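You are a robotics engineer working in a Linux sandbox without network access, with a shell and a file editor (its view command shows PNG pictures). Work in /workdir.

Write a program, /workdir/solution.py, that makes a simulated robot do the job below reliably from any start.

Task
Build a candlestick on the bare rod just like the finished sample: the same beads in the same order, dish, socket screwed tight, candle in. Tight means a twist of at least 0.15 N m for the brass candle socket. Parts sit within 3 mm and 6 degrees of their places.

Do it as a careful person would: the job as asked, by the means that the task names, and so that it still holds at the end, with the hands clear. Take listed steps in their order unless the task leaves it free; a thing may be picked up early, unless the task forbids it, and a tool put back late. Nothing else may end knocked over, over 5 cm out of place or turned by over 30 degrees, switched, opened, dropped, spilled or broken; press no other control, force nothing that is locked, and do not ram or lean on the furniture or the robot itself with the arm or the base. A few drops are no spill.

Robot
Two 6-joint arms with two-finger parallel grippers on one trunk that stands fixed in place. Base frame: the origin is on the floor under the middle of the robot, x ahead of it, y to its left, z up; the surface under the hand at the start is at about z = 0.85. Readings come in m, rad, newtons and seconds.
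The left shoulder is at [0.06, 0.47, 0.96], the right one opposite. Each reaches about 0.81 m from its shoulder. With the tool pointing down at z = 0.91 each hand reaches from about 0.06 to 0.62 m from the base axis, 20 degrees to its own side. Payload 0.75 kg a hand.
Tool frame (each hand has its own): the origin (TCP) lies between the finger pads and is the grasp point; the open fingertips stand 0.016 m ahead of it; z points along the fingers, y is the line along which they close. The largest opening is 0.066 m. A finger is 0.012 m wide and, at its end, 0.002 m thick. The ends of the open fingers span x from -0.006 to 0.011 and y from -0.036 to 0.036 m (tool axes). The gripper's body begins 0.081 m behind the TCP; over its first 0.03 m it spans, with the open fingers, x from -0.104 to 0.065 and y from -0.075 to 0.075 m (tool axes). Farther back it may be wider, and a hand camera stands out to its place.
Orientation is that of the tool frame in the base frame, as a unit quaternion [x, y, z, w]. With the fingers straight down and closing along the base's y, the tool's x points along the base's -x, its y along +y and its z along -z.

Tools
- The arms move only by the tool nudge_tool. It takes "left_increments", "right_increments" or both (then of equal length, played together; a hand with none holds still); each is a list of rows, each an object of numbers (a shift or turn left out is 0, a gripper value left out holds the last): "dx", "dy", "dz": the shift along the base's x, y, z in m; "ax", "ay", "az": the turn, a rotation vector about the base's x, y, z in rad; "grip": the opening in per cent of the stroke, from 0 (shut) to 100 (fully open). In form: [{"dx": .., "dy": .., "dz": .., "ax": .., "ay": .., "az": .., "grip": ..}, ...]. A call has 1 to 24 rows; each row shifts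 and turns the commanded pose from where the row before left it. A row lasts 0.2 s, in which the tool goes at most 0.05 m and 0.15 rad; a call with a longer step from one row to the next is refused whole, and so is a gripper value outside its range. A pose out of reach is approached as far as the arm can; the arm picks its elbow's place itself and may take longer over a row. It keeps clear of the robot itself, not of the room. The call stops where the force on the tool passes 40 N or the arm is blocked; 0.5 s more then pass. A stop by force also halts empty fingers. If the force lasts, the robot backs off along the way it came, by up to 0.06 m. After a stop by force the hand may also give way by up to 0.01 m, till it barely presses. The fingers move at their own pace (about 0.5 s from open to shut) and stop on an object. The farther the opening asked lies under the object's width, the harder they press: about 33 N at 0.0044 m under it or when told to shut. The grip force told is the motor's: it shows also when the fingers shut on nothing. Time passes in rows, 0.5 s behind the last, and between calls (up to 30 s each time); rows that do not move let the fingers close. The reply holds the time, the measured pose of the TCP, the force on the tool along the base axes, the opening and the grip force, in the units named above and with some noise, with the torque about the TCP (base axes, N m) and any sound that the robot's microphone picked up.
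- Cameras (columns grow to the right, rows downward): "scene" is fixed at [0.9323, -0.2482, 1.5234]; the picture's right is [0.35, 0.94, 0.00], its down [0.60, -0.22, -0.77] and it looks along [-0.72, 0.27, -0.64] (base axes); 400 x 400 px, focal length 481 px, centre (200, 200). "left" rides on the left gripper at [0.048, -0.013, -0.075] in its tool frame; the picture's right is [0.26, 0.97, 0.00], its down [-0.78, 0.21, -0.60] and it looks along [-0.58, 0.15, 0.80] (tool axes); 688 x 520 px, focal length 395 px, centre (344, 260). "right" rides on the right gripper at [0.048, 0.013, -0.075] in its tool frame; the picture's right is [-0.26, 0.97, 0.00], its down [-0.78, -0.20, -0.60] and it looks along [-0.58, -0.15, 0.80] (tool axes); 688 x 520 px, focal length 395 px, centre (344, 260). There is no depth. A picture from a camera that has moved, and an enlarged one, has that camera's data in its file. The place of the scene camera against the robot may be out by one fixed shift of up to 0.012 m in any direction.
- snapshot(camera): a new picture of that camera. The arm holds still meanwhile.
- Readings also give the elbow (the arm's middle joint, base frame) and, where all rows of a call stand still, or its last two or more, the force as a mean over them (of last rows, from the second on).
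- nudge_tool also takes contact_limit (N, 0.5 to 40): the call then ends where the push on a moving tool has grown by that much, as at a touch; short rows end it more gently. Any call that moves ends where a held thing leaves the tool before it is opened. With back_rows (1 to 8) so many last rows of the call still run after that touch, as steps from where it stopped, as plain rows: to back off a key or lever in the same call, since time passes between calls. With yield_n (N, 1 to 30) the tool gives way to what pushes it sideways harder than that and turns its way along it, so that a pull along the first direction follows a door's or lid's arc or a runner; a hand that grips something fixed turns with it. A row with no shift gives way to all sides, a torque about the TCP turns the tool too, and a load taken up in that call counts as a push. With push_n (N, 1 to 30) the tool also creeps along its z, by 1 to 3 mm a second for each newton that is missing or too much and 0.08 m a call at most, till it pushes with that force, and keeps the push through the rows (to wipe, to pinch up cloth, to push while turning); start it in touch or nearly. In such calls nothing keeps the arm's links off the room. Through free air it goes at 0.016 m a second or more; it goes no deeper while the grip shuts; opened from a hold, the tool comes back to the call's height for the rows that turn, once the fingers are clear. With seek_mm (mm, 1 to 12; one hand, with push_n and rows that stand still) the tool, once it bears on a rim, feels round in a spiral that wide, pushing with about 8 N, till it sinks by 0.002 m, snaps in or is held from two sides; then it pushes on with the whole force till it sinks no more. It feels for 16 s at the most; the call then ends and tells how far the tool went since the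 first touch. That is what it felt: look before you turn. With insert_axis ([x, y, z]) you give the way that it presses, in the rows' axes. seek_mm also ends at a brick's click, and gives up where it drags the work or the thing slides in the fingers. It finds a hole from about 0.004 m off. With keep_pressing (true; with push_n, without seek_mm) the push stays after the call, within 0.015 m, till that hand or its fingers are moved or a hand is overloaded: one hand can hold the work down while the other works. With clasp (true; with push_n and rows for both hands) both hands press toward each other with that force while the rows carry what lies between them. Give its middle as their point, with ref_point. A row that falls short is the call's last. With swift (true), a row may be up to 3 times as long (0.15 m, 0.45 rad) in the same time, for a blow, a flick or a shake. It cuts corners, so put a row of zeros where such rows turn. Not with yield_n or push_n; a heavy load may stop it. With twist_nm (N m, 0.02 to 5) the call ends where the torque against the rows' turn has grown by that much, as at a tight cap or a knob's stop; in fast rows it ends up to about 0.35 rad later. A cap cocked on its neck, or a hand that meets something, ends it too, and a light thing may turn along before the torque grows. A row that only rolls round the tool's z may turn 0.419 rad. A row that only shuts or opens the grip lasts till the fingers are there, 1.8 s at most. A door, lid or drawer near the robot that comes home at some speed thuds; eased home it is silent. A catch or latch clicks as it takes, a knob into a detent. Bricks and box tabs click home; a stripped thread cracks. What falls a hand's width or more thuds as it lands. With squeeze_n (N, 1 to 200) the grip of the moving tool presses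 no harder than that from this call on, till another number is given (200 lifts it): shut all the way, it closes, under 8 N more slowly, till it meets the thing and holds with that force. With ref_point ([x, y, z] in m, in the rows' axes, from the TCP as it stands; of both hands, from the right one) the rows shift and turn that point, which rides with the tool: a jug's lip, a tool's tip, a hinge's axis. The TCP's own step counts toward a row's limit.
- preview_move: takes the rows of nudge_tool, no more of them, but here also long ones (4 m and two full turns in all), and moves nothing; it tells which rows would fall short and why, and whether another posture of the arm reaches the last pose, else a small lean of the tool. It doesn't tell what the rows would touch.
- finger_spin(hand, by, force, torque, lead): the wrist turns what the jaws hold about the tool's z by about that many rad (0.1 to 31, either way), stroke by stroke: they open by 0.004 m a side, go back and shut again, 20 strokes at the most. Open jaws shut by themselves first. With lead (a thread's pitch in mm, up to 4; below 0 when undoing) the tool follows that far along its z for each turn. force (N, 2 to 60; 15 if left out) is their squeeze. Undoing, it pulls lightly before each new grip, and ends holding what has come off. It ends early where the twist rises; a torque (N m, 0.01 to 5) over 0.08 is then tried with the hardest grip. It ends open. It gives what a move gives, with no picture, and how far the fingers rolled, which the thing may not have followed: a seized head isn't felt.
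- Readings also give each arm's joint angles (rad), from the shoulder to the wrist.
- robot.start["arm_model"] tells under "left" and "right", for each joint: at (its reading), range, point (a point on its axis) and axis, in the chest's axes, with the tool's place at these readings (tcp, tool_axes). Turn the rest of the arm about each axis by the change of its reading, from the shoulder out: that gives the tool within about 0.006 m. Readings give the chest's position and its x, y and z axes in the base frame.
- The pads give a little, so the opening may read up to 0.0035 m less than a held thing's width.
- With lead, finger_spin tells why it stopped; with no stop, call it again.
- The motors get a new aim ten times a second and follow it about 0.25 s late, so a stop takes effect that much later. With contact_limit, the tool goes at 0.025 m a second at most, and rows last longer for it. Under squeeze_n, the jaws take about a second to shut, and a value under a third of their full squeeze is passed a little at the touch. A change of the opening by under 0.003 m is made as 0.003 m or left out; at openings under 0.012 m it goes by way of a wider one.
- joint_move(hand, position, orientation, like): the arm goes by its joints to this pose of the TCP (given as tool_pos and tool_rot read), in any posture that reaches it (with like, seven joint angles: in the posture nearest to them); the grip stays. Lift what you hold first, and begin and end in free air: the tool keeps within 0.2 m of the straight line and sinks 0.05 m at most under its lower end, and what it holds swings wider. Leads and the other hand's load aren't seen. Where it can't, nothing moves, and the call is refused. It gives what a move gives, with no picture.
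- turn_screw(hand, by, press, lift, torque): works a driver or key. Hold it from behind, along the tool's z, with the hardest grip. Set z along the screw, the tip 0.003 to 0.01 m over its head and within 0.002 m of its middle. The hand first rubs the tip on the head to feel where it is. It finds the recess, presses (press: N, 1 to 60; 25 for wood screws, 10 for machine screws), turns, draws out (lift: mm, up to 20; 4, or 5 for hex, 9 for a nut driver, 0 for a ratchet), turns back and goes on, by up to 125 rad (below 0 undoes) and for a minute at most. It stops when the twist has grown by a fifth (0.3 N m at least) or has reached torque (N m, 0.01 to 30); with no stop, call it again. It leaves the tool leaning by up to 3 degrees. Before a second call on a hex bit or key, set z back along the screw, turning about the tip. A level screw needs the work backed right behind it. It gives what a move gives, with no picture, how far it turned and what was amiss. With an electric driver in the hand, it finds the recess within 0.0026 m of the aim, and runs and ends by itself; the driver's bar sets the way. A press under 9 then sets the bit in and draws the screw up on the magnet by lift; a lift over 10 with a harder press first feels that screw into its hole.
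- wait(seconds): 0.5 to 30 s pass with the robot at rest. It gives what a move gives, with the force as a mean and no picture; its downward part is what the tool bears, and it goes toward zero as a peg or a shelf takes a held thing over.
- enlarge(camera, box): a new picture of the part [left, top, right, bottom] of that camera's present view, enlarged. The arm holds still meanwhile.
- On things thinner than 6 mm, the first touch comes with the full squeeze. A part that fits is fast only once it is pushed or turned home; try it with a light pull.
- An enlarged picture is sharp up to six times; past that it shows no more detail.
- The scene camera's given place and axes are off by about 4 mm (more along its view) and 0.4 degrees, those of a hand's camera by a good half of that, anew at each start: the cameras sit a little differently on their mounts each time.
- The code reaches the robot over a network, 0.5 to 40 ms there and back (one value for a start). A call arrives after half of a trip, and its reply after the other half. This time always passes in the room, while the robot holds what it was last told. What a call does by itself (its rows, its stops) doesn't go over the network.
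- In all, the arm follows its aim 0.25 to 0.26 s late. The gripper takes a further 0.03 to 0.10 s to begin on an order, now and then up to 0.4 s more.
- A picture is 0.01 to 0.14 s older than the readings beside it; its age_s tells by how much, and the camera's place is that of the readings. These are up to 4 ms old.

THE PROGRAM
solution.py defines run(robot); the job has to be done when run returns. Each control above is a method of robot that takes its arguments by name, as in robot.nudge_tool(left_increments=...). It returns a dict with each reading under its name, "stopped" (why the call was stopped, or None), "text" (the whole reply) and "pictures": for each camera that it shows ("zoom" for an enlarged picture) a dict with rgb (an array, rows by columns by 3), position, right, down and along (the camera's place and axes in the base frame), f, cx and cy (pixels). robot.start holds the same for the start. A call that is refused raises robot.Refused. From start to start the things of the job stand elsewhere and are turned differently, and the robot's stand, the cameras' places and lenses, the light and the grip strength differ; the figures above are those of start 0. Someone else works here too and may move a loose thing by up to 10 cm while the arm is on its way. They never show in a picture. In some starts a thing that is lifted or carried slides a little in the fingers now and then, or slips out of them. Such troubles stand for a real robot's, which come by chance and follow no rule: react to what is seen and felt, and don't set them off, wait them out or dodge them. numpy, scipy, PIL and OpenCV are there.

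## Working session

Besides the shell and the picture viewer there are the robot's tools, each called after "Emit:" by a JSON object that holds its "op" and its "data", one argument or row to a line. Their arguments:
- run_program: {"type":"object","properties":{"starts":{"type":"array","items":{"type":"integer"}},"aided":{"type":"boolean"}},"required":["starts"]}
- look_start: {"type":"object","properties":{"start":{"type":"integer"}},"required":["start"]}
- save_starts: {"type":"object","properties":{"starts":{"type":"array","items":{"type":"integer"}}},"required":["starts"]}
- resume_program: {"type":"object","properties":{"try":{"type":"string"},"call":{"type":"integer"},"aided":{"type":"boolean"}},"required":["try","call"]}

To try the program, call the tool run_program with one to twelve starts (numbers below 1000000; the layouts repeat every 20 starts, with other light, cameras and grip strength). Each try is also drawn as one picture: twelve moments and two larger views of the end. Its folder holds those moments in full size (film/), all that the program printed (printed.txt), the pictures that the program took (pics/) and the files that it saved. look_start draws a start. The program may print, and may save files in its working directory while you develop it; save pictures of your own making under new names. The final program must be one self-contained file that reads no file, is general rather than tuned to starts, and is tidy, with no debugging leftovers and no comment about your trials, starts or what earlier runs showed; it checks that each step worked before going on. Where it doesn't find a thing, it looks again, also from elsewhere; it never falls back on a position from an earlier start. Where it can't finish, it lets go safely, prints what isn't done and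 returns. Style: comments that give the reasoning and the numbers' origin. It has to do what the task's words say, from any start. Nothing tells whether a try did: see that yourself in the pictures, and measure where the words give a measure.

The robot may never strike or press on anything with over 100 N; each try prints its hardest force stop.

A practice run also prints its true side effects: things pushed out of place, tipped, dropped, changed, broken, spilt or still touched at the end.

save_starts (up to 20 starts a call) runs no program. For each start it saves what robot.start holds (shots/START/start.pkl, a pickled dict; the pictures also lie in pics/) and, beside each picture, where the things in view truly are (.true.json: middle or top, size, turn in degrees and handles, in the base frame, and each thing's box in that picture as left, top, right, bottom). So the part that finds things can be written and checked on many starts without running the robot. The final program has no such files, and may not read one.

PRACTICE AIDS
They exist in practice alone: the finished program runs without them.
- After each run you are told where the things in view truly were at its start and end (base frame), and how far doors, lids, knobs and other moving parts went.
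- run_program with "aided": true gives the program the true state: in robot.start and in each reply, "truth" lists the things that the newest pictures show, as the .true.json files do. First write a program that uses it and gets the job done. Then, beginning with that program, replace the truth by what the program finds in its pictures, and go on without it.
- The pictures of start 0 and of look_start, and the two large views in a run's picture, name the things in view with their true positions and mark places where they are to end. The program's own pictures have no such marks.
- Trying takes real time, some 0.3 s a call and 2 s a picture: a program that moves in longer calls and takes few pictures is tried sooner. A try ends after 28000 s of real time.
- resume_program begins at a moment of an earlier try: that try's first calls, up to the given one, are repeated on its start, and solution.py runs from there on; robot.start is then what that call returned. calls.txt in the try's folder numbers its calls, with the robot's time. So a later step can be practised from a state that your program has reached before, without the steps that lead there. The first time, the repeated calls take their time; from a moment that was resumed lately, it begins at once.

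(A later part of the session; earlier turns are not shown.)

```bash
cd /workdir && cat src/p1_parts.py src/p3_arm.py
```

```text
import itertools

import cv2
import numpy as np
from scipy.optimize import least_squares
from scipy.spatial.transform import Rotation

MM = 0.001
UP = np.array([0.0, 0.0, 1.0])
TABLE = 0.85                    # the surface's height, from the robot's description
HANDS = ("left", "right")


# ----------------------------------------------------------------------------------------
# The parts: all are solids of revolution. Sizes in mm, measured in close-up pictures.
# ----------------------------------------------------------------------------------------

class Shape:
    """A convex solid of revolution whose origin is the middle of its axis."""

    def __init__(self, profile, rings=(), grip=None):
        profile = np.array(profile, float) * MM
        self.height = profile[:, 1].max()
        self.radius = profile[:, 0].max()
        self.profile = profile - [0, self.height / 2]
        # Sharp circles inside the outline: (radius, height, face they lie on, is a hole).
        self.rings = [(r * MM, z * MM - self.height / 2, face, hole) for r, z, face, hole in rings]
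        # Height over its bottom at which the fingers take it.
        self.grip = self.height / 2 if grip is None else grip * MM


def rounded(radius, height, bulge, reach=90.0):
    """Profile whose side is an elliptic arc that stands out by `bulge`."""
    a = np.radians(np.linspace(-reach, reach, 17))
    return np.c_[radius - bulge * (1 - np.cos(a)), height / 2 * (1 + np.sin(a) / np.sin(a[-1]))]


def bead(profile, grip=None):
    top = max(z for _, z in profile)
    return Shape(profile, [(3.6, top, 1, True), (3.6, 0, -1, True)], grip)


BALL = bead(rounded(15.5, 26, 14.7, 60.4))
RING = bead(rounded(24.45, 15, 6.9, 85))
SHAPES = {
    "teal": bead([(24.2, 0), (24.95, 0.7), (24.95, 8.9), (12.9, 20)], grip=4.5),
    "yellow": BALL, "green": BALL, "blue": BALL,
    "purple": RING, "red": RING,
    "pink": bead([(15.9, 0), (16.9, 1), (16.9, 20), (15.9, 21)]),
    "black": bead([(22.3, 0), (23.4, 1.1), (23.4, 10.9), (22.3, 12)]),
    "orange": bead([(11.9, 0), (22, 5.9), (22, 14.1), (11.9, 20)]),
    "dish": Shape([(27.4, 0), (27.85, 0.5), (27.85, 8.2)], [(3.5, 3, 1, False), (24.3, 8.2, 1, False)]),
    "socket": Shape([(8.3, 0), (13.4, 6), (13.4, 29.6), (12.2, 30.8)], grip=16),
    "candle": Shape([(8.2, 0), (10.45, 2.3), (10.45, 68), (7.8, 76.3), (2.5, 80)], grip=50),
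    "foot": Shape([(51.5, 0), (51.9, 2), (51.9, 14.9), (50.5, 17), (30, 22), (10, 24)]),
    "cup": Shape([(26, 0), (38.5, 83)]),
    "block": Shape([(30, 0), (30, 24)]),
}
BEADS = ("teal", "green", "blue", "purple", "red", "pink", "orange", "yellow", "black")
GREY = ("black", "foot")

# Colour of each kind once the table is balanced to white: ranges of hue (degrees),
# saturation and brightness, as they appear in sun and shade.
COLOURS = {
    "teal": ((160, 190), (0.22, 1), (0.12, 2)),
    "yellow": ((37, 56), (0.42, 1), (0.45, 2)),
    "green": ((90, 135), (0.2, 1), (0.12, 2)),
    "blue": ((212, 238), (0.28, 1), (0.15, 2)),
    "purple": ((248, 285), (0.18, 1), (0.15, 2)),
    "red": ((-6, 8), (0.35, 1), (0.25, 2)),
    "pink": ((-38, -11), (0.18, 1), (0.3, 2)),
    "orange": ((10, 23.5), (0.45, 1), (0.45, 2)),
    "black": (None, (0, 0.14), (0.1, 0.52)),
    "dish": ((185, 250), (0.04, 0.2), (0.2, 0.9)),
    "foot": (None, (0, 0.28), (0.2, 0.85)),
    "socket": ((30, 50), (0.55, 1), (0.12, 2)),
    "rod": ((30, 52), (0.45, 1), (0.15, 2)),
    "candle": ((33, 62), (0.09, 0.33), (0.45, 2)),
    "cup": ((22, 34), (0.3, 0.8), (0.15, 0.95)),
    "block": ((28, 38), (0.33, 0.55), (0.35, 1.0)),
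}


def grid(xs, ys, zs):
    return np.array(list(itertools.product(xs, ys, zs)), float)


def unit(v):
    v = np.asarray(v, float)
    return v / np.maximum(np.linalg.norm(v, axis=-1, keepdims=True), 1e-12)


def turn(rotvec):
    return Rotation.from_rotvec(rotvec).as_matrix()


def rotvec(R):
    return Rotation.from_matrix(R).as_rotvec()


def across(axis):
    """Two unit vectors at right angles to the axis and to each other."""
    e = unit(np.cross(axis, [1, 0, 0] if abs(axis[0]) < 0.9 else [0, 1, 0]))
    return e, np.cross(axis, e)


def angle(a, b):
    return float(np.arccos(np.clip(unit(a) @ unit(b), -1, 1)))


def flat(v):
    """Length of a vector's horizontal part."""
    return float(np.hypot(v[0], v[1]))


# ----------------------------------------------------------------------------------------
# The arms: geometry, the errors of their readings, and moving against joint friction.
# ----------------------------------------------------------------------------------------

TIP = 0.016                     # the fingertips stand this far ahead of the TCP
OPEN = 0.066
JOINTS = [0, 1, 3, 4, 5, 6]     # of the seven readings, the third is a dummy
CAMERA_PLACE = {"left": np.array([0.0477, -0.0125, -0.0749]), "right": np.array([0.0477, 0.0125, -0.0749])}
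# Half the width of each joint's dead band (rad), measured by moving it to and fro.
DEAD_BAND = np.array([2.5, 19, 8, 3, 4, 3]) * 0.001


def about(axis, a):
    """Rotation matrices about y (1) or z (2), for an array of angles."""
    i, j = (axis + 1) % 3, (axis + 2) % 3
    R = np.zeros(np.shape(a) + (3, 3))
    R[..., axis, axis] = 1
    R[..., i, i] = R[..., j, j] = np.cos(a)
    R[..., j, i] = np.sin(a)
    R[..., i, j] = -np.sin(a)
    return R


def tool_axes(yaw, tilt):
    """Fingers down and closing level, then tipped by `tilt` toward the heading `yaw`."""
    return about(2, yaw) @ about(1, np.pi - np.asarray(tilt))


def wrap(a):
    return (a + np.pi) % (2 * np.pi) - np.pi


def picture_axes(picture):
    return Rotation.from_matrix(np.c_[picture["right"], picture["down"], picture["along"]]).as_matrix()


def finger_bodies(width):
    """Each finger as two convex bodies (tool frame): from its tip to its knee, and on to its root."""
    bodies = []
    for side in (-1, 1):
        tip = [(x, y, TIP) for x in (-0.001, 0.0093) for y in (0, 0.002)]
        knee = [(x, y, -0.040) for x in (-0.022, 0.027) for y in (0.002, 0.025)]
        root = [(x, y, z) for x, z in ((-0.027, -0.055), (0.036, -0.046), (0.036, -0.060), (-0.02, -0.081), (0.02, -0.081))
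                for y in (0.002, 0.028)]
        for body in (tip + knee, knee + root):
            bodies.append((np.array(body) + [0, width / 2, 0]) * [1, side, 1])
    return bodies


class Arm:
    """One arm. Its joint angles q are: heading, upper arm's lean, elbow, roll, pitch, roll.

    "Read" poses are those that the motors tell; p and R are the true ones, in the frame in
    which the table is level at TABLE.
    """

    # How large the errors tend to be: joint offsets (6, rad), give under weight (4, rad per
    # N m), the camera's turn (3, rad), the shoulder's shift (3, m), the camera's shift (3, m).
    SPREAD = 0.001 * np.array([20, 8, 12, 40, 20, 40, 0.3, 1.5, 2, 5, 4, 4, 2, 3, 3, 2, 2, 2, 2])

    def __init__(self, robot, name):
        self.robot, self.name = robot, name
        start, model = robot.start, robot.start["arm_model"][name]
        chest = np.array(start["chest position"])
        points = np.array(model["point"])[JOINTS] + chest
        tcp = np.array(model["tcp"]) + chest
        self.shoulder = points[1]
        self.links = np.linalg.norm([points[2] - points[1], points[4] - points[2], tcp - points[4]], axis=1)
        q = self.joints_for(tcp, np.array(model["tool_axes"]).T)[0]
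        self.signs = np.sign(np.sum(self.jacobian(q)[3:].T * np.array(model["axis"])[JOINTS], axis=1))
        self.zero = q - self.signs * np.array(model["at"])[JOINTS]
        self.limits = np.sort(self.zero[:, None] + self.signs[:, None] * np.array(model["range"])[JOINTS])

        picture = start["pictures"][name]
        R = Rotation.from_quat(start[name + "_tool_rot"]).as_matrix()
        self.white = white_of(picture["rgb"])
        self.camera_axes = R.T @ picture_axes(picture)
        # The TCP's reading and the camera's place differ by a fixed bias of a millimetre or so.
        self.bias = start[name + "_tool_pos"] - (picture["position"] - R @ CAMERA_PLACE[name])
        self.errors, self.calibrated = np.zeros(len(self.SPREAD)), False
        self.lead = np.zeros(6)         # where each joint's command lies in its dead band
        self.readings = 1
        self.load = None                # the Thing in the fingers, in the tool's frame
        self.note(start)
        self.open_view = self.view_of(picture)

    # --- geometry

    def chain(self, q):
        """Elbow, wrist, TCP, and the frames after the forearm, its roll, and at the tool."""
        q = np.asarray(q)
        heading = about(2, q[..., 0])
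        elbow = self.shoulder + self.links[0] * (heading @ about(1, q[..., 1]))[..., 2]
        forearm = heading @ about(1, q[..., 1] + q[..., 2])
        wrist = elbow + self.links[1] * forearm[..., 2]
        rolled = forearm @ about(2, q[..., 3])
        R = rolled @ about(1, q[..., 4]) @ about(2, q[..., 5])
        return elbow, wrist, wrist + self.links[2] * R[..., 2], forearm, rolled, R

    def pose_for(self, q):
        chain = self.chain(q)
        return chain[2], chain[5]

    def jacobian(self, q):
        elbow, wrist, p, forearm, rolled, R = self.chain(q)
        axes = np.array([UP, forearm[:, 1], forearm[:, 1], forearm[:, 2], rolled[:, 1], R[:, 2]])
        return np.vstack([np.cross(axes, p - [self.shoulder, self.shoulder, elbow, wrist, wrist, wrist]).T, axes.T])

    def joints_for(self, p, R):
        """Joint angles (elbow up) for a pose, and the length by which the arm could still stretch."""
        a, b, c = self.links
        d = p - c * R[..., 2] - self.shoulder
        far = np.linalg.norm(d, axis=-1)
        heading = np.arctan2(d[..., 1], d[..., 0])
        bend = np.arccos(np.clip((far ** 2 - a * a - b * b) / (2 * a * b), -1, 1))
        lean = np.arccos(d[..., 2] / far) - np.arctan2(b * np.sin(bend), a + b * np.cos(bend))
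        W = np.swapaxes(about(2, heading) @ about(1, lean + bend), -1, -2) @ R
        return np.stack([heading, lean, bend, np.arctan2(W[..., 1, 2], W[..., 0, 2]),
                         np.arccos(np.clip(W[..., 2, 2], -1, 1)),
                         np.arctan2(W[..., 2, 1], -W[..., 2, 0])], axis=-1), a + b - far

    def joint_errors(self, q, errors):
        """True minus read joint angles: a fixed offset, and a give in step with the weight's torque."""
        elbow, wrist, _, forearm, rolled, R = self.chain(q)
        # The links as point masses (kg), as usual for an arm of this size.
        upper = (0.8, 0.3 * self.shoulder + 0.7 * elbow)
        lower = (0.7, (elbow + wrist) / 2)
        hand = (0.9, wrist + 0.08 * R[..., 2] - 0.015 * R[..., 0])
        torques = [sum(np.sum(np.cross(at - pivot, -9.81 * mass * UP) * axis, -1) for mass, at in masses)
                   for pivot, axis, masses in ((self.shoulder, forearm[..., 1], (upper, lower, hand)),
                                               (elbow, forearm[..., 1], (lower, hand)),
                                               (wrist, forearm[..., 2], (hand,)),
                                               (wrist, rolled[..., 1], (hand,)))]
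        result = np.zeros(np.shape(q)) + errors[:6]
        result[..., 1:5] += np.stack(torques, -1) * errors[6:10]
        return result

    def true_pose(self, p, R, errors=None):
        """Where the tool truly is when it is read at p, R."""
        errors = self.errors if errors is None else errors
        q = self.joints_for(p, R)[0]
        (p0, R0), (p1, R1) = self.pose_for(q), self.pose_for(q + self.joint_errors(q, errors))
        return p + p1 - p0 + errors[13:16], R1 @ np.swapaxes(R0, -1, -2) @ R

    def read_joints(self, p, R):
        """The joint readings at which the tool is truly at p, R."""
        true = self.joints_for(p - self.errors[13:16], R)[0]
        return true - self.joint_errors(true - self.joint_errors(true, self.errors), self.errors)

    def camera_pose(self, p, R, errors=None):
        """The camera's true place and axes when the tool is read at p, R."""
        errors = self.errors if errors is None else errors
        p, R = self.true_pose(p, R, errors)
        return p + R @ (CAMERA_PLACE[self.name] + errors[16:]), R @ turn(errors[10:13]) @ self.camera_axes

    # --- readings and pictures

    def note(self, reply):
        n = self.name
        self.q = self.zero + self.signs * np.array(reply[n + "_joint angles"])[JOINTS]
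        self.width = reply[n + "_gripper_width"]
        self.force = np.array(reply.get(n + "_mean force", reply[n + "_ft_force"]))
        # The joints tell the tool's orientation with less noise than its own reading has,
        # once their zeros have been averaged from many readings.
        p = reply[n + "_tool_pos"] - self.bias
        self.readings += 1
        drift = wrap(self.joints_for(p, Rotation.from_quat(reply[n + "_tool_rot"]).as_matrix())[0] - self.q)
        self.zero += drift / min(self.readings, 30)
        self.set_read(p, self.pose_for(self.q + drift / min(self.readings, 30))[1])
        return reply

    def set_read(self, p, R):
        self.read = p, R
        self.p, self.R = self.true_pose(p, R)

    def pose(self):
        """The tool's present place, yaw and tilt."""
        yaw = np.arctan2(-self.R[0, 1], self.R[1, 1])
        return np.r_[self.p, yaw, np.arctan2(self.R[:2, 2] @ [np.cos(yaw), np.sin(yaw)], -self.R[2, 2])]

    def heading(self, places):
        """The direction in which these places lie from the shoulder."""
        return np.arctan2(places[..., 1] - self.shoulder[1], places[..., 0] - self.shoulder[0])

    def view_of(self, picture):
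        R = picture_axes(picture) @ self.camera_axes.T
        self.set_read(picture["position"] - R @ CAMERA_PLACE[self.name], R)
        view = View(picture, self, self.read)
        for body in finger_bodies(self.width):
            view.block(self.p + body @ self.R.T, view.f * 0.009)
        view.keep()
        return view

    def look(self):
        return self.view_of(self.robot.snapshot(camera=self.name)["pictures"][self.name])

    def would_see(self, poses, points):
        """From each pose, which points the camera would see past the open fingers, and how far off."""
        R = tool_axes(poses[:, 3], poses[:, 4])
        local = (points - poses[:, None, :3]) @ R - CAMERA_PLACE[self.name]
        local = local @ self.camera_axes
        pixels = self.open_view.centre + self.open_view.f * local[..., :2] / np.maximum(local[..., 2:], 0.001)
        # 25 px from the fingers and the picture's edge leave room for a part and for errors.
        free = cv2.erode(self.open_view.kept, np.ones((51, 51)), borderValue=0)
        return pick(free, np.clip(pixels, -9, 9000)) > 0.5, np.linalg.norm(local, axis=2)

    def bodies(self):
        """The arm as convex bodies, for what it hides from the other cameras."""
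        boxes = [grid((-0.036, 0.036), (-0.075, 0.075), (-0.081, -0.12)),
                 grid((-0.104, 0.065), (-0.03, 0.03), (-0.07, -0.15))]
        elbow, wrist = self.chain(self.q)[:2]
        cube = grid(*[(-0.035, 0.035)] * 3)
        links = [np.vstack([a + cube, b + cube]) for a, b in ((elbow, wrist), (wrist, (wrist + self.p) / 2))]
        return [self.p + body @ self.R.T for body in finger_bodies(self.width) + boxes] + links

    # --- moving

    def send(self, rows, **options):
        return self.note(self.robot.nudge_tool(**{self.name + "_increments": rows}, **options))

    def rest(self, seconds=0.5):
        return self.note(self.robot.wait(seconds=seconds))

    def grip(self, width, **options):
        return self.send([{"grip": float(np.clip(100 * width / OPEN, 0, 100))}], **options)

    def follow(self, changes, least=0.0015, **options):
        """Takes the joints through these changes from their present angles, one row each.

        A joint stays put till its command has crossed its dead band, so the command leads
        by that much. Joints that are to move by less than `least` are left alone.
        """
        start = self.q.copy()
        changes = changes * (np.abs(changes).max(axis=0) > least)
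        lead, turning_point, commands = self.lead.copy(), np.zeros(6), [self.lead.copy()]
        for change, ahead in zip(changes, np.vstack([changes[1:], changes[-1:]])):
            way = np.sign(ahead - turning_point) * (np.abs(ahead - turning_point) > least)
            lead = np.where(way != 0, way * DEAD_BAND, lead)
            turning_point = np.where(way != 0, ahead, turning_point)
            commands.append(change + lead)
        p, R = self.pose_for(self.joints_for(*self.read)[0] + np.array(commands))
        rows = []
        for shift, twist in zip(np.diff(p, axis=0), rotvec(R[1:] @ np.swapaxes(R[:-1], 1, 2))):
            n = int(max(np.linalg.norm(shift) / 0.048, np.linalg.norm(twist) / 0.145)) + 1
            rows += [dict(zip(("dx", "dy", "dz", "ax", "ay", "az"), (np.r_[shift, twist] / n).tolist()))] * n
        for i in range(0, len(rows), 24):
            reply = self.send(rows[i:i + 24], **options)
            if reply["stopped"]:
                self.lead[:] = 0
                return reply
        # A joint that slid has its command at the band's edge; one that didn't is short of it.
        moved = self.q - start
        slid = (np.abs(changes).max(axis=0) > 0.03) | (moved * lead > 0.002 * DEAD_BAND)
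        short = np.clip(commands[-1] - moved, -0.9 * DEAD_BAND, 0.9 * DEAD_BAND)
        self.lead = np.where(slid, np.sign(lead) * DEAD_BAND, short)
        return reply

    def through(self, p, R, **options):
        """Takes the tool through these true poses."""
        return self.follow(wrap(self.read_joints(p, R) - self.joints_for(*self.read)[0]), **options)

    def straight(self, p, R=None, step=0.02, **options):
        """Moves the tool on a straight line, in rows of about `step`."""
        twist = np.zeros(3) if R is None else rotvec(R @ self.R.T)
        n = int(max(np.linalg.norm(p - self.p) / step, np.linalg.norm(twist) / (5 * step))) + 1
        s = np.arange(1, n + 1)[:, None] / n
        return self.through(self.p + s * (p - self.p), turn(s * twist) @ self.R, **options)

    def adjust(self, shift, twist, upright, shoulder=True):
        """A small move, by those joints that make it most surely.

        Taking up a dead band jolts the tool by about a fifth of the band, and a joint's travel
        is good to a sixth, so it can be better to leave a joint alone. `upright` weighs an
        error in height against one to the side; 0.02 rad weigh as much as 1 mm.
        """
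        weights = np.array([1, 1, upright, 0.05, 0.05, 0.02])
        J, wanted = self.jacobian(self.q) * weights[:, None], np.r_[shift, twist] * weights
        options_by_cost = []
        for free in itertools.product((0, 1), {0, shoulder}, *[(0, 1)] * 4):
            K = J * free
            change = np.linalg.solve(K.T @ K + np.diag(np.sum(J ** 2, axis=0)) / 400, K.T @ wanted)
            doubt = free * (np.abs(np.sign(change) * DEAD_BAND - self.lead) / 10 + np.abs(change) / 6 + 0.0003)
            options_by_cost.append((np.sum((J @ change - wanted) ** 2) + np.sum((J * doubt) ** 2), change))
        change = min(options_by_cost, key=lambda option: option[0])[1]
        return self.glide(change, np.linalg.norm(shift))

    def glide(self, change, length):
        """Changes the joint angles evenly, at 15 mm a second."""
        n = int(length / 0.003) + 2
        return self.follow(np.arange(1, n + 1)[:, None] / n * change, least=0.0002)

    def sink(self, distance):
        """Lowers the tool by the shoulder alone. At the rod's height that is nearly straight down."""
        return self.glide(-distance / self.jacobian(self.q)[2, 1] * np.eye(6)[1], abs(distance))

    def line_up(self, p, R, near=0.0008, tries=6):
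        """Brings the tool to where the shoulder alone will take it down through p."""
        for attempt in range(tries + 1):
            arc = self.jacobian(self.q)[:3, 1]
            shift = p - self.p - (p - self.p)[2] * arc / arc[2]
            if flat(shift) < near or attempt == tries:
                return flat(shift)
            self.adjust(shift, rotvec(R @ self.R.T), upright=0.25, shoulder=False)

    def settle(self, p, R, near=0.001, height=0.002, level=0.015, tries=5):
        """Corrects what a move has left over, till the tool is this near its aim."""
        for _ in range(tries):
            shift, twist = p - self.p, rotvec(R @ self.R.T)
            if flat(shift) < near and abs(shift[2]) < height and flat(twist) < level:
                break
            if self.adjust(shift, twist, upright=near / height)["stopped"]:
                break


def box_around(picture, t, R, points):
    """The box of a camera's view, in its own proportions, that holds these points."""
    size = np.array(picture["rgb"].shape[1::-1], float)
    local = (np.reshape(points, (-1, 3)) - t) @ R
    u = [picture["cx"], picture["cy"]] + picture["f"] * local[:, :2] / np.maximum(local[:, 2:], 0.01)
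    half = size / 2 * np.clip((np.ptp(u, axis=0) / size).max(), 1 / 6, 1)      # sharp up to six times
    middle = np.clip((u.min(0) + u.max(0)) / 2, half, size - half)
    return np.r_[middle - half, middle + half].round(1).tolist()
```

```bash
cd /workdir && cat src/p4_plan.py src/p6_job.py
```

```text
# ----------------------------------------------------------------------------------------
# Keeping clear: the room is a list of upright cylinders (x, y, radius, top), the hand a
# cloud of points, the arm's links a row of balls. A pose is (x, y, z, yaw, tilt).
# ----------------------------------------------------------------------------------------

def hand_points(width):
    """Points over the gripper's surface, some 12 mm apart (tool frame)."""
    points = [grid(np.linspace(-0.036, 0.036, 6), np.linspace(-0.075, 0.075, 11), (-0.081, -0.11)),     # rail
              grid((-0.104, -0.084, -0.064), (-0.025, 0, 0.025), (-0.081, -0.11, -0.14)),               # block
              grid((0.042, 0.065), (-0.025, 0, 0.025), (-0.068, -0.095))]                               # camera
    for body in finger_bodies(width)[::2]:
        for s in (0, 0.15, 0.3, 0.5, 0.75, 1, 1.25):
            corners = body[:4] + s * (body[4:] - body[:4])
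            points += [corners, (corners[:2] + corners[2:]) / 2]
    for body in finger_bodies(width)[1::2]:
        points.append(body[4:])
    return np.vstack(points)


def cloud_of(arm, width=None):
    """The hand's points with those of its load."""
    points = hand_points(arm.width if width is None else width)
    return points if arm.load is None else np.vstack([points, arm.load.points()])


def gap_to(points, cylinders):
    """Distance from each set of points (n x m x 3) to the nearest cylinder."""
    if not len(cylinders):
        return np.full(len(points), 1.0)
    x, y, radius, top = np.array(cylinders, np.float32).T
    points = points.astype(np.float32)[..., None]
    beside = np.hypot(points[..., 0, :] - x, points[..., 1, :] - y) - radius
    above = points[..., 2, :] - top
    gap = np.hypot(np.maximum(beside, 0), np.maximum(above, 0)) + np.minimum(np.maximum(beside, above), 0)
    return gap.min(axis=(1, 2))


def reach_margin(arm, poses):
    """How much reach each pose leaves (m; below 0 there is none), a joint's last 0.1 rad as 0.01 m."""
    poses = np.atleast_2d(poses)
    q, stretch = arm.joints_for(poses[:, :3], tool_axes(poses[:, 3], poses[:, 4]))
    room = np.minimum(q - arm.limits[:, 0], arm.limits[:, 1] - q)[:, [0, 1, 3, 4, 5]].min(axis=1)
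    # The wrist must not come near straight, where its two rolls whirl round.
    return np.min([stretch, 0.1 * room + 0.002, 0.1 * (q[:, 4] - 0.3)], axis=0)


def clearance(arm, poses, cloud, cylinders):
    """The least distance from hand, load and arm to the things on the table, for each pose."""
    poses = np.atleast_2d(poses)
    R = tool_axes(poses[:, 3], poses[:, 4])
    elbow, wrist, tcp = arm.chain(arm.joints_for(poses[:, :3], R)[0])[:3]
    s = np.linspace(0, 1, 7)[:, None]
    balls = np.concatenate([elbow[:, None] + s * (wrist - elbow)[:, None],
                            wrist[:, None] + s[1:3] * 1.2 * (tcp - wrist)[:, None]], axis=1)
    return np.minimum(gap_to(poses[:, None, :3] + cloud @ np.swapaxes(R, 1, 2), cylinders),
                      gap_to(balls, cylinders) - 0.045)


def between(corners, step):
    """Poses along the legs between corners, the first left out; a radian counts as 0.25 m."""
    poses = []
    for a, b in zip(corners[:-1], corners[1:]):
        n = int(max(np.linalg.norm((b - a)[:3]), 0.25 * np.linalg.norm((b - a)[3:])) / step) + 1
        poses.append(a + np.arange(1, n + 1)[:, None] / n * (b - a))
    return np.vstack(poses)


def find_way(arm, start, goal, cloud, cylinders):
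    """The corners of a short way between two poses that keeps clear of all things, or None."""
    ends = np.array([start, goal])
    end_gaps = clearance(arm, ends, cloud, cylinders)
    end_reach = reach_margin(arm, ends).min()

    def room_on(corners):
        poses = between(corners, 0.012)
        if reach_margin(arm, poses).min() < min(0.008, end_reach - 0.002):
            return 0
        if poses[:, 2].min() < min(start[2], goal[2], TABLE + 0.09) - 0.001:
            return 0
        # An end may lie near a thing; from there the room only has to grow with the distance.
        away = np.linalg.norm(poses[:, None, :3] - ends[:, :3], axis=2)
        funnel = (end_gaps - 0.002 + 0.25 * np.maximum(away - 0.012, 0)).min(axis=1)
        gaps = clearance(arm, poses, cloud, cylinders)
        return gaps[gaps < funnel].min(initial=1)

    def raised(pose, z, back):
        return np.r_[pose[:2] + back * unit((arm.shoulder - pose[:3])[:2]), max(z, pose[2]), pose[3:]]

    ways = [[start, goal]]
    for z in TABLE + np.array([0.09, 0.13, 0.17, 0.21, 0.25, 0.30]):
        for back in (0, 0.06):
            a, b = raised(start, z, back), raised(goal, z, back)
            ways += [[start, a, goal], [start, b, goal], [start, a, b, goal]]
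    random = np.random.default_rng(0)
    for _ in range(200):
        via = (start + goal) / 2 + random.normal(size=5) * [0.09, 0.12, 0.06, 0.4, 0.15]
        via[2] = max(via[2], TABLE + 0.1)
        a, b = (raised(end, end[2] + random.choice([0, 0.05, 0.1]), random.choice([0, 0, 0.05])) for end in ends)
        ways.append([start, a, via, b, goal])
    ways.sort(key=lambda way: np.linalg.norm(np.diff(way, axis=0) * [1, 1, 1, 0.1, 0.1], axis=1).sum() + 0.02 * len(way))
    # 25 mm covers what the arm trails and sags on any way; 8 mm is the least that is tried.
    best, most = None, 0.008
    for way in ways:
        room = room_on(way)
        if room > most:
            best, most = way, room + 0.001
        if room > 0.025:
            break
    return best


def travel(arm, way):
    """Goes along a way at 0.12 m/s, slower into each corner so that the lagging arm doesn't cut it."""
    poses = []
    for a, b in zip(way[:-1], way[1:]):
        leg = between([a, b], 0.024)
        last = leg[-2] if len(leg) > 1 else a
        if np.abs(b - a).max() > 1e-6:
            poses += [leg[:-1], last + np.array([[0.55], [0.87], [1]]) * (b - last)]
    if not poses:
        return None
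    poses = np.vstack(poses)
    return arm.through(poses[:, :3], tool_axes(poses[:, 3], poses[:, 4]))["stopped"]




# ----------------------------------------------------------------------------------------
# The job.
# ----------------------------------------------------------------------------------------

# Out of the fixed camera's way, with the fingertips higher than the sample.
PARK = {"left": np.array([0.21, 0.36, 1.14, -0.4, 0]), "right": np.array([0.23, -0.38, 1.14, 0.4, 0])}
FINGER_FRONT = 0.0093           # the fingertips reach this far along the tool's x
BODY = 0.081                    # the gripper's body begins this far behind the TCP


class Setback(Exception):
    """A step didn't work out; the part has to be found and taken anew."""


def hold_offset(shape, tilt):
    """Where the TCP lies from an upright part's middle: ahead and up.

    The fingers meet a round part on an upright line, and cover most of it when their lowest
    corner lies on that line. They keep 1.8 mm over the table.
    """
    x = FINGER_FRONT * np.clip(tilt / 0.5, 0, 1)
    lowest = TIP * np.cos(tilt) + FINGER_FRONT * np.maximum(np.sin(tilt), 0)
    return x * np.cos(tilt) - TIP * np.sin(tilt), lowest + max(0.0018, shape.grip - 0.007) - shape.height / 2


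def holding(shape, centre, yaw, tilt):
    """The poses in which the hand holds an upright part whose middle is at `centre`."""
    yaw, tilt = np.broadcast_arrays(yaw, tilt)
    ahead, up = hold_offset(shape, tilt)
    return np.stack([centre[0] + ahead * np.cos(yaw), centre[1] + ahead * np.sin(yaw), centre[2] + up, yaw, tilt], -1)


def moved(poses, back=0.0, up=0.0, away=0.0):
    """Poses drawn back along the fingers, lifted, and drawn away on the level."""
    poses = np.array(poses, float)
    yaw, tilt = poses[..., 3], poses[..., 4]
    level = away + back * np.sin(tilt)
    poses[..., :3] += np.stack([-level * np.cos(yaw), -level * np.sin(yaw), up + back * np.cos(tilt)], -1)
    return poses


def place_and_axes(pose):
    return pose[:3], tool_axes(pose[3], pose[4])


def hover_gap(shape, tilt):
    """The gap under a held part at which both cameras see the rod's tip 8 mm clear of it."""
    ahead, up = hold_offset(shape, tilt)
    x, _, z = CAMERA_PLACE["left"]
    behind, above = x * np.cos(tilt) - z * np.sin(tilt) - ahead, up - x * np.sin(tilt) - z * np.cos(tilt)
    r, height = shape.profile.T
    hidden = np.max((above - height) * behind / (behind - r)) - above - shape.height / 2
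    return 0.008 + max(hidden, np.max(0.85 * r - height) - shape.height / 2)    # the fixed camera looks down at 40 degrees


def jaw_width(shape):
    """The opening in which a part has 10 mm on each side, as far as the hand opens."""
    return min(OPEN, 2 * shape.radius + 0.02)


class Job:
    def __init__(self, robot):
        self.robot, self.room = robot, Room(robot)
        self.arms = self.room.arms
        self.parked = []

    # --- getting about

    def go(self, arm, goal):
        for other in self.arms:
            if other is not arm:
                self.park(other)
        way = find_way(arm, arm.pose(), goal, cloud_of(arm), self.room.obstacles())
        if way is None:
            raise Setback("no free way")
        self.parked = [other for other in self.parked if other is not arm]
        if travel(arm, way):
            raise Setback("stopped on the way")

    def park(self, arm):
        if arm not in self.parked:
            way = find_way(arm, arm.pose(), PARK[arm.name], cloud_of(arm), self.room.obstacles())
            if way is None or travel(arm, way):
                raise GiveUp("an arm can't get out of the way")
            self.parked.append(arm)

    def clear_view(self):
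        """Nothing is known yet, so the hands rise over everything before they draw back."""
        for arm in self.arms:
            here = arm.pose()
            travel(arm, [here, np.r_[here[:2], 1.15, here[3:]], PARK[arm.name]])
        self.parked = list(self.arms)

    def free_poses(self, arm, z, swing, tilt):
        """Poses at a height with room all round; `swing` is the hand's yaw against the arm's."""
        places = grid(np.arange(0.16, 0.5, 0.02), np.arange(-0.44, 0.45, 0.02), [z])
        poses = np.c_[places, arm.heading(places) + swing, np.full(len(places), tilt)]
        poses = poses[reach_margin(arm, poses) > 0.015]
        return poses[clearance(arm, poses, hand_points(OPEN), self.room.obstacles()) > 0.035]

    def learn_errors(self, arm):
        """Looks at the beads from poses that differ in every joint, to find the arm's errors."""
        been = []
        for z, swing, tilt in ((1.08, 0, 0), (1.06, -0.7, 0.3), (0.98, -0.5, 0.6), (1.06, 0.1, 0.6),
                               (0.99, 0.7, 0.3), (0.98, 0.3, 0)):
            poses = self.free_poses(arm, z, swing, tilt)
            seen, distance = arm.would_see(poses, np.array([t.centre for t in self.room.things.values() if t.kind in BEADS]))
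            merit = np.sqrt(np.sum(seen * np.minimum(1, 0.2 / distance), axis=1))
            for pose in been:
                merit -= 0.5 * np.exp(-np.sum((poses - pose)[:, :2] ** 2, axis=1) / 0.1 ** 2)
            been.append(poses[np.argmax(merit)])
            self.go(arm, been[-1])
            arm.rest()
            fits = self.room.observe(arm.look(), BEADS)
            log("cal", arm.name, been[-1] * 1e3, len(fits), "miss", np.median(MISS.get(arm.name, 0)).round(2), arm.errors[:6] * 1e3)  #DEV
        arm.calibrated = self.room.scene.calibrated = True

    def read_order(self, foot):
        """The beads on a candlestick, read from the side by the nearer hand."""
        points = np.array([np.r_[foot.centre[:2], z] for z in np.linspace(FOOT_TOP, STACK_TOP, 8)])
        arm = min(self.arms, key=lambda arm: flat(arm.shoulder - foot.centre))
        for swing in (0, 0.4, -0.4):
            poses = np.vstack([self.free_poses(arm, z, swing, 0.65) for z in (0.98, 1.01)])
            seen, distance = arm.would_see(poses, points)
            self.go(arm, poses[np.argmax(seen.sum(axis=1) - 10 * np.abs(distance.mean(axis=1) - 0.22))])
            order = read_beads(arm.look(), foot.centre)
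            log("order", order)  #DEV
            if order:
                return order
        return None

    # --- picking up

    def grasps(self, arm, thing, tilts):
        """The best yaw for each tilt at which an arm can take a thing, with its merit."""
        cloud, others = hand_points(jaw_width(thing.shape)), self.room.obstacles(without=thing)
        found = {}
        for tilt in tilts:
            swing = np.arange(-1.35, 1.36, 0.15)
            poses = holding(thing.shape, thing.centre, arm.heading(thing.centre) + swing, tilt)
            stages = [moved(poses, back=back) for back in (0, 0.015, 0.03, 0.05)] + [moved(poses, up=0.04)]
            reach = np.min([reach_margin(arm, stage) for stage in stages], axis=0)
            gap = np.min([clearance(arm, stage, cloud, others) for stage in stages], axis=0)
            merit = np.minimum(gap / 0.015, 1) + 0.5 * np.minimum(reach / 0.03, 1) - 0.2 * np.abs(swing)
            merit[(gap < 0.003) | (reach < 0.006)] = -9
            if merit.max() > -9:
                found[tilt] = merit.max(), poses[np.argmax(merit), 3]
        return found

    def pick_up(self, arm, kind, yaw, tilt):
        thing, shape = self.room.things[kind], SHAPES[kind]
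        self.go(arm, moved(holding(shape, thing.centre, yaw, tilt), back=0.05))
        arm.rest()
        fits = self.room.observe(arm.look(), LOOSE)
        log("pick", kind, arm.name, "yaw %.2f tilt %.2f" % (yaw, tilt), thing.centre * 1e3, kind in fits and (fits[kind].centre - thing.centre) * 1e3, len(fits), "miss", np.median(MISS[arm.name]).round(2))  #DEV
        if kind not in fits or self.room.things[kind] is not thing:
            raise Setback("it isn't where it was")
        arm.grip(jaw_width(shape))
        goal = holding(shape, thing.centre, yaw, tilt)
        for pose, near in ((moved(goal, back=0.03), 0.002), (moved(goal, back=0.006), 0.0015), (goal, 0.001)):
            arm.straight(*place_and_axes(pose), step=0.008)
            e = (arm.p - pose[:3]) * 1e3, rotvec(arm.R @ place_and_axes(pose)[1].T) * 1e3; n = self.robot.n  #DEV
            arm.settle(*place_and_axes(pose), near=near, height=near)
            log("   at", *e, "->", self.robot.n - n, (arm.p - pose[:3]) * 1e3, rotvec(arm.R @ place_and_axes(pose)[1].T) * 1e3)  #DEV
        arm.grip(0, squeeze_n=15)
        arm.rest()
        log("   width %.1f" % (arm.width * 1e3), "of %.1f" % (shape.radius * 2e3), arm.force)  #DEV
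        centre = arm.R.T @ (thing.centre - arm.p)
        arm.load = Thing(kind, centre * [1, 0, 1], arm.R.T @ UP)
        del self.room.things[kind]
        arm.straight(arm.p + 0.04 * UP, step=0.01)

    # --- putting on the rod

    def fit_load(self, arm, view, shift=0.006, lean=0.12):
        """The held part's pose in a view. The fingers hide none of it from their own camera."""
        if view.camera is arm:
            view.free[:] = 1
        return fit_part(view, arm.load.kind, arm.p + arm.R @ arm.load.centre, arm.R @ arm.load.axis, shift, lean, shift)

    def aim(self, arm):
        """Measures the held part against the rod's tip, and returns where that is for this arm.

        Each camera sees both, so its own errors drop out; one supplies the depth that the other lacks.
        """
        room, load = self.room, arm.load
        arm.rest()
        view = arm.look()
        part = self.fit_load(arm, view)
        load.centre, load.axis = arm.R.T @ (part.centre - arm.p), arm.R.T @ part.axis
        bottom = max(ROD_TOP - 0.04, room.level() + 0.006)
        view.block(arm.p + load.points() @ arm.R.T, 3)
        rod = fit_rod(view, room.foot.centre, bottom)
        pairs = [(part, rod)]
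        view = room.hide_arms(room.scene.look_at(column(*rod.centre[:2], 0.03, part.centre[2] + 0.02, FOOT_TOP)))
        part = self.fit_load(arm, view, 0.002, 0.03)
        view.block(arm.p + load.points() @ arm.R.T, 3)
        pairs.append((part, fit_rod(view, rod.centre, bottom)))
        for a, b in pairs: log("   part sup %.2f seen %.2f hole %.2f" % (a.support, a.seen, a.hole), a.axis[:2] * 1e3, np.sqrt(np.diag(a.doubt)) * 1e3, "rod sup %.2f seen %.2f" % (b.support, b.seen), (b.centre - np.r_[room.foot.centre[:2], ROD_TOP]) * 1e3, np.sqrt(np.diag(b.doubt))[:3] * 1e3, "d", (a.centre - b.centre) * 1e3)  #DEV
        offset = fuse([a.centre - b.centre for a, b in pairs], [(a.doubt + b.doubt)[:3, :3] for a, b in pairs])
        log("   offset", offset * 1e3, "load", load.centre * 1e3, load.axis * 1e3)  #DEV
        return pairs[0][0].centre - offset

    def carrying(self, arm, centre):
        """The tool's pose at which its load is upright with its middle at `centre`."""
        R = turn(np.cross(arm.R @ arm.load.axis, UP)) @ arm.R
        return centre - R @ arm.load.centre, R

    def lower(self, arm, tip, depth, near=None):
        """Brings the load's underside this far below the tip; returns how far it stays over that."""
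        p, R = self.carrying(arm, tip + (arm.load.shape.height / 2 - depth) * UP)
        arm.straight(p, R, step=0.004)
        e = (arm.p - p) * 1e3, rotvec(arm.R @ R.T) * 1e3; n = self.robot.n  #DEV
        if near:
            arm.settle(p, R, near=near, height=near)
        log("   depth %.0f" % (depth * 1e3), *e, "->", self.robot.n - n, (arm.p - p) * 1e3, arm.force)  #DEV
        return arm.p[2] - p[2]

    def approach(self, arm, yaw, tilt):
        """Brings the load to just over the rod's tip; returns the tip and the pose that touches it."""
        shape = arm.load.shape
        gap = hover_gap(shape, tilt)
        tip = np.r_[self.room.foot.centre[:2], ROD_TOP]
        self.go(arm, holding(shape, tip + (gap + 0.005 + shape.height / 2) * UP, yaw, tilt))
        self.lower(arm, tip, -gap, 0.003)
        tip = self.aim(arm)
        self.lower(arm, tip, -0.016)
        self.lower(arm, tip, -0.007)
        p, R = self.carrying(arm, tip + shape.height / 2 * UP)
        n = self.robot.n  #DEV
        miss = arm.line_up(p, R)
        log("   lined up", self.robot.n - n, "%.2f" % (miss * 1e3), (arm.p - p) * 1e3)  #DEV
        return tip, p

    def thread(self, arm, yaw, tilt):
        room, shape, kind = self.room, arm.load.shape, arm.load.kind
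        tip, p = self.approach(arm, yaw, tilt)
        for _ in range(2):
            if arm.p[2] > p[2] - 0.003:
                arm.sink(arm.p[2] - p[2] + 0.005)
                log("   sunk", (arm.p - p) * 1e3, arm.force)  #DEV
        if arm.p[2] > p[2] - 0.003:
            raise Setback("it doesn't go on")
        deepest = (BODY - 0.012) / np.cos(tilt) + hold_offset(shape, tilt)[1] + shape.height / 2
        last = min(deepest, ROD_TOP - room.level() - 0.002)
        for depth in np.linspace(0.005, last, int((last - 0.005) / 0.018) + 2)[1:]:
            self.lower(arm, tip, depth)
        arm.grip(jaw_width(shape))
        arm.load = None
        room.built.append(kind)
        arm.straight(*place_and_axes(moved(arm.pose(), away=0.05)), step=0.01)
        arm.rest()
        arm.look()  #DEV
```

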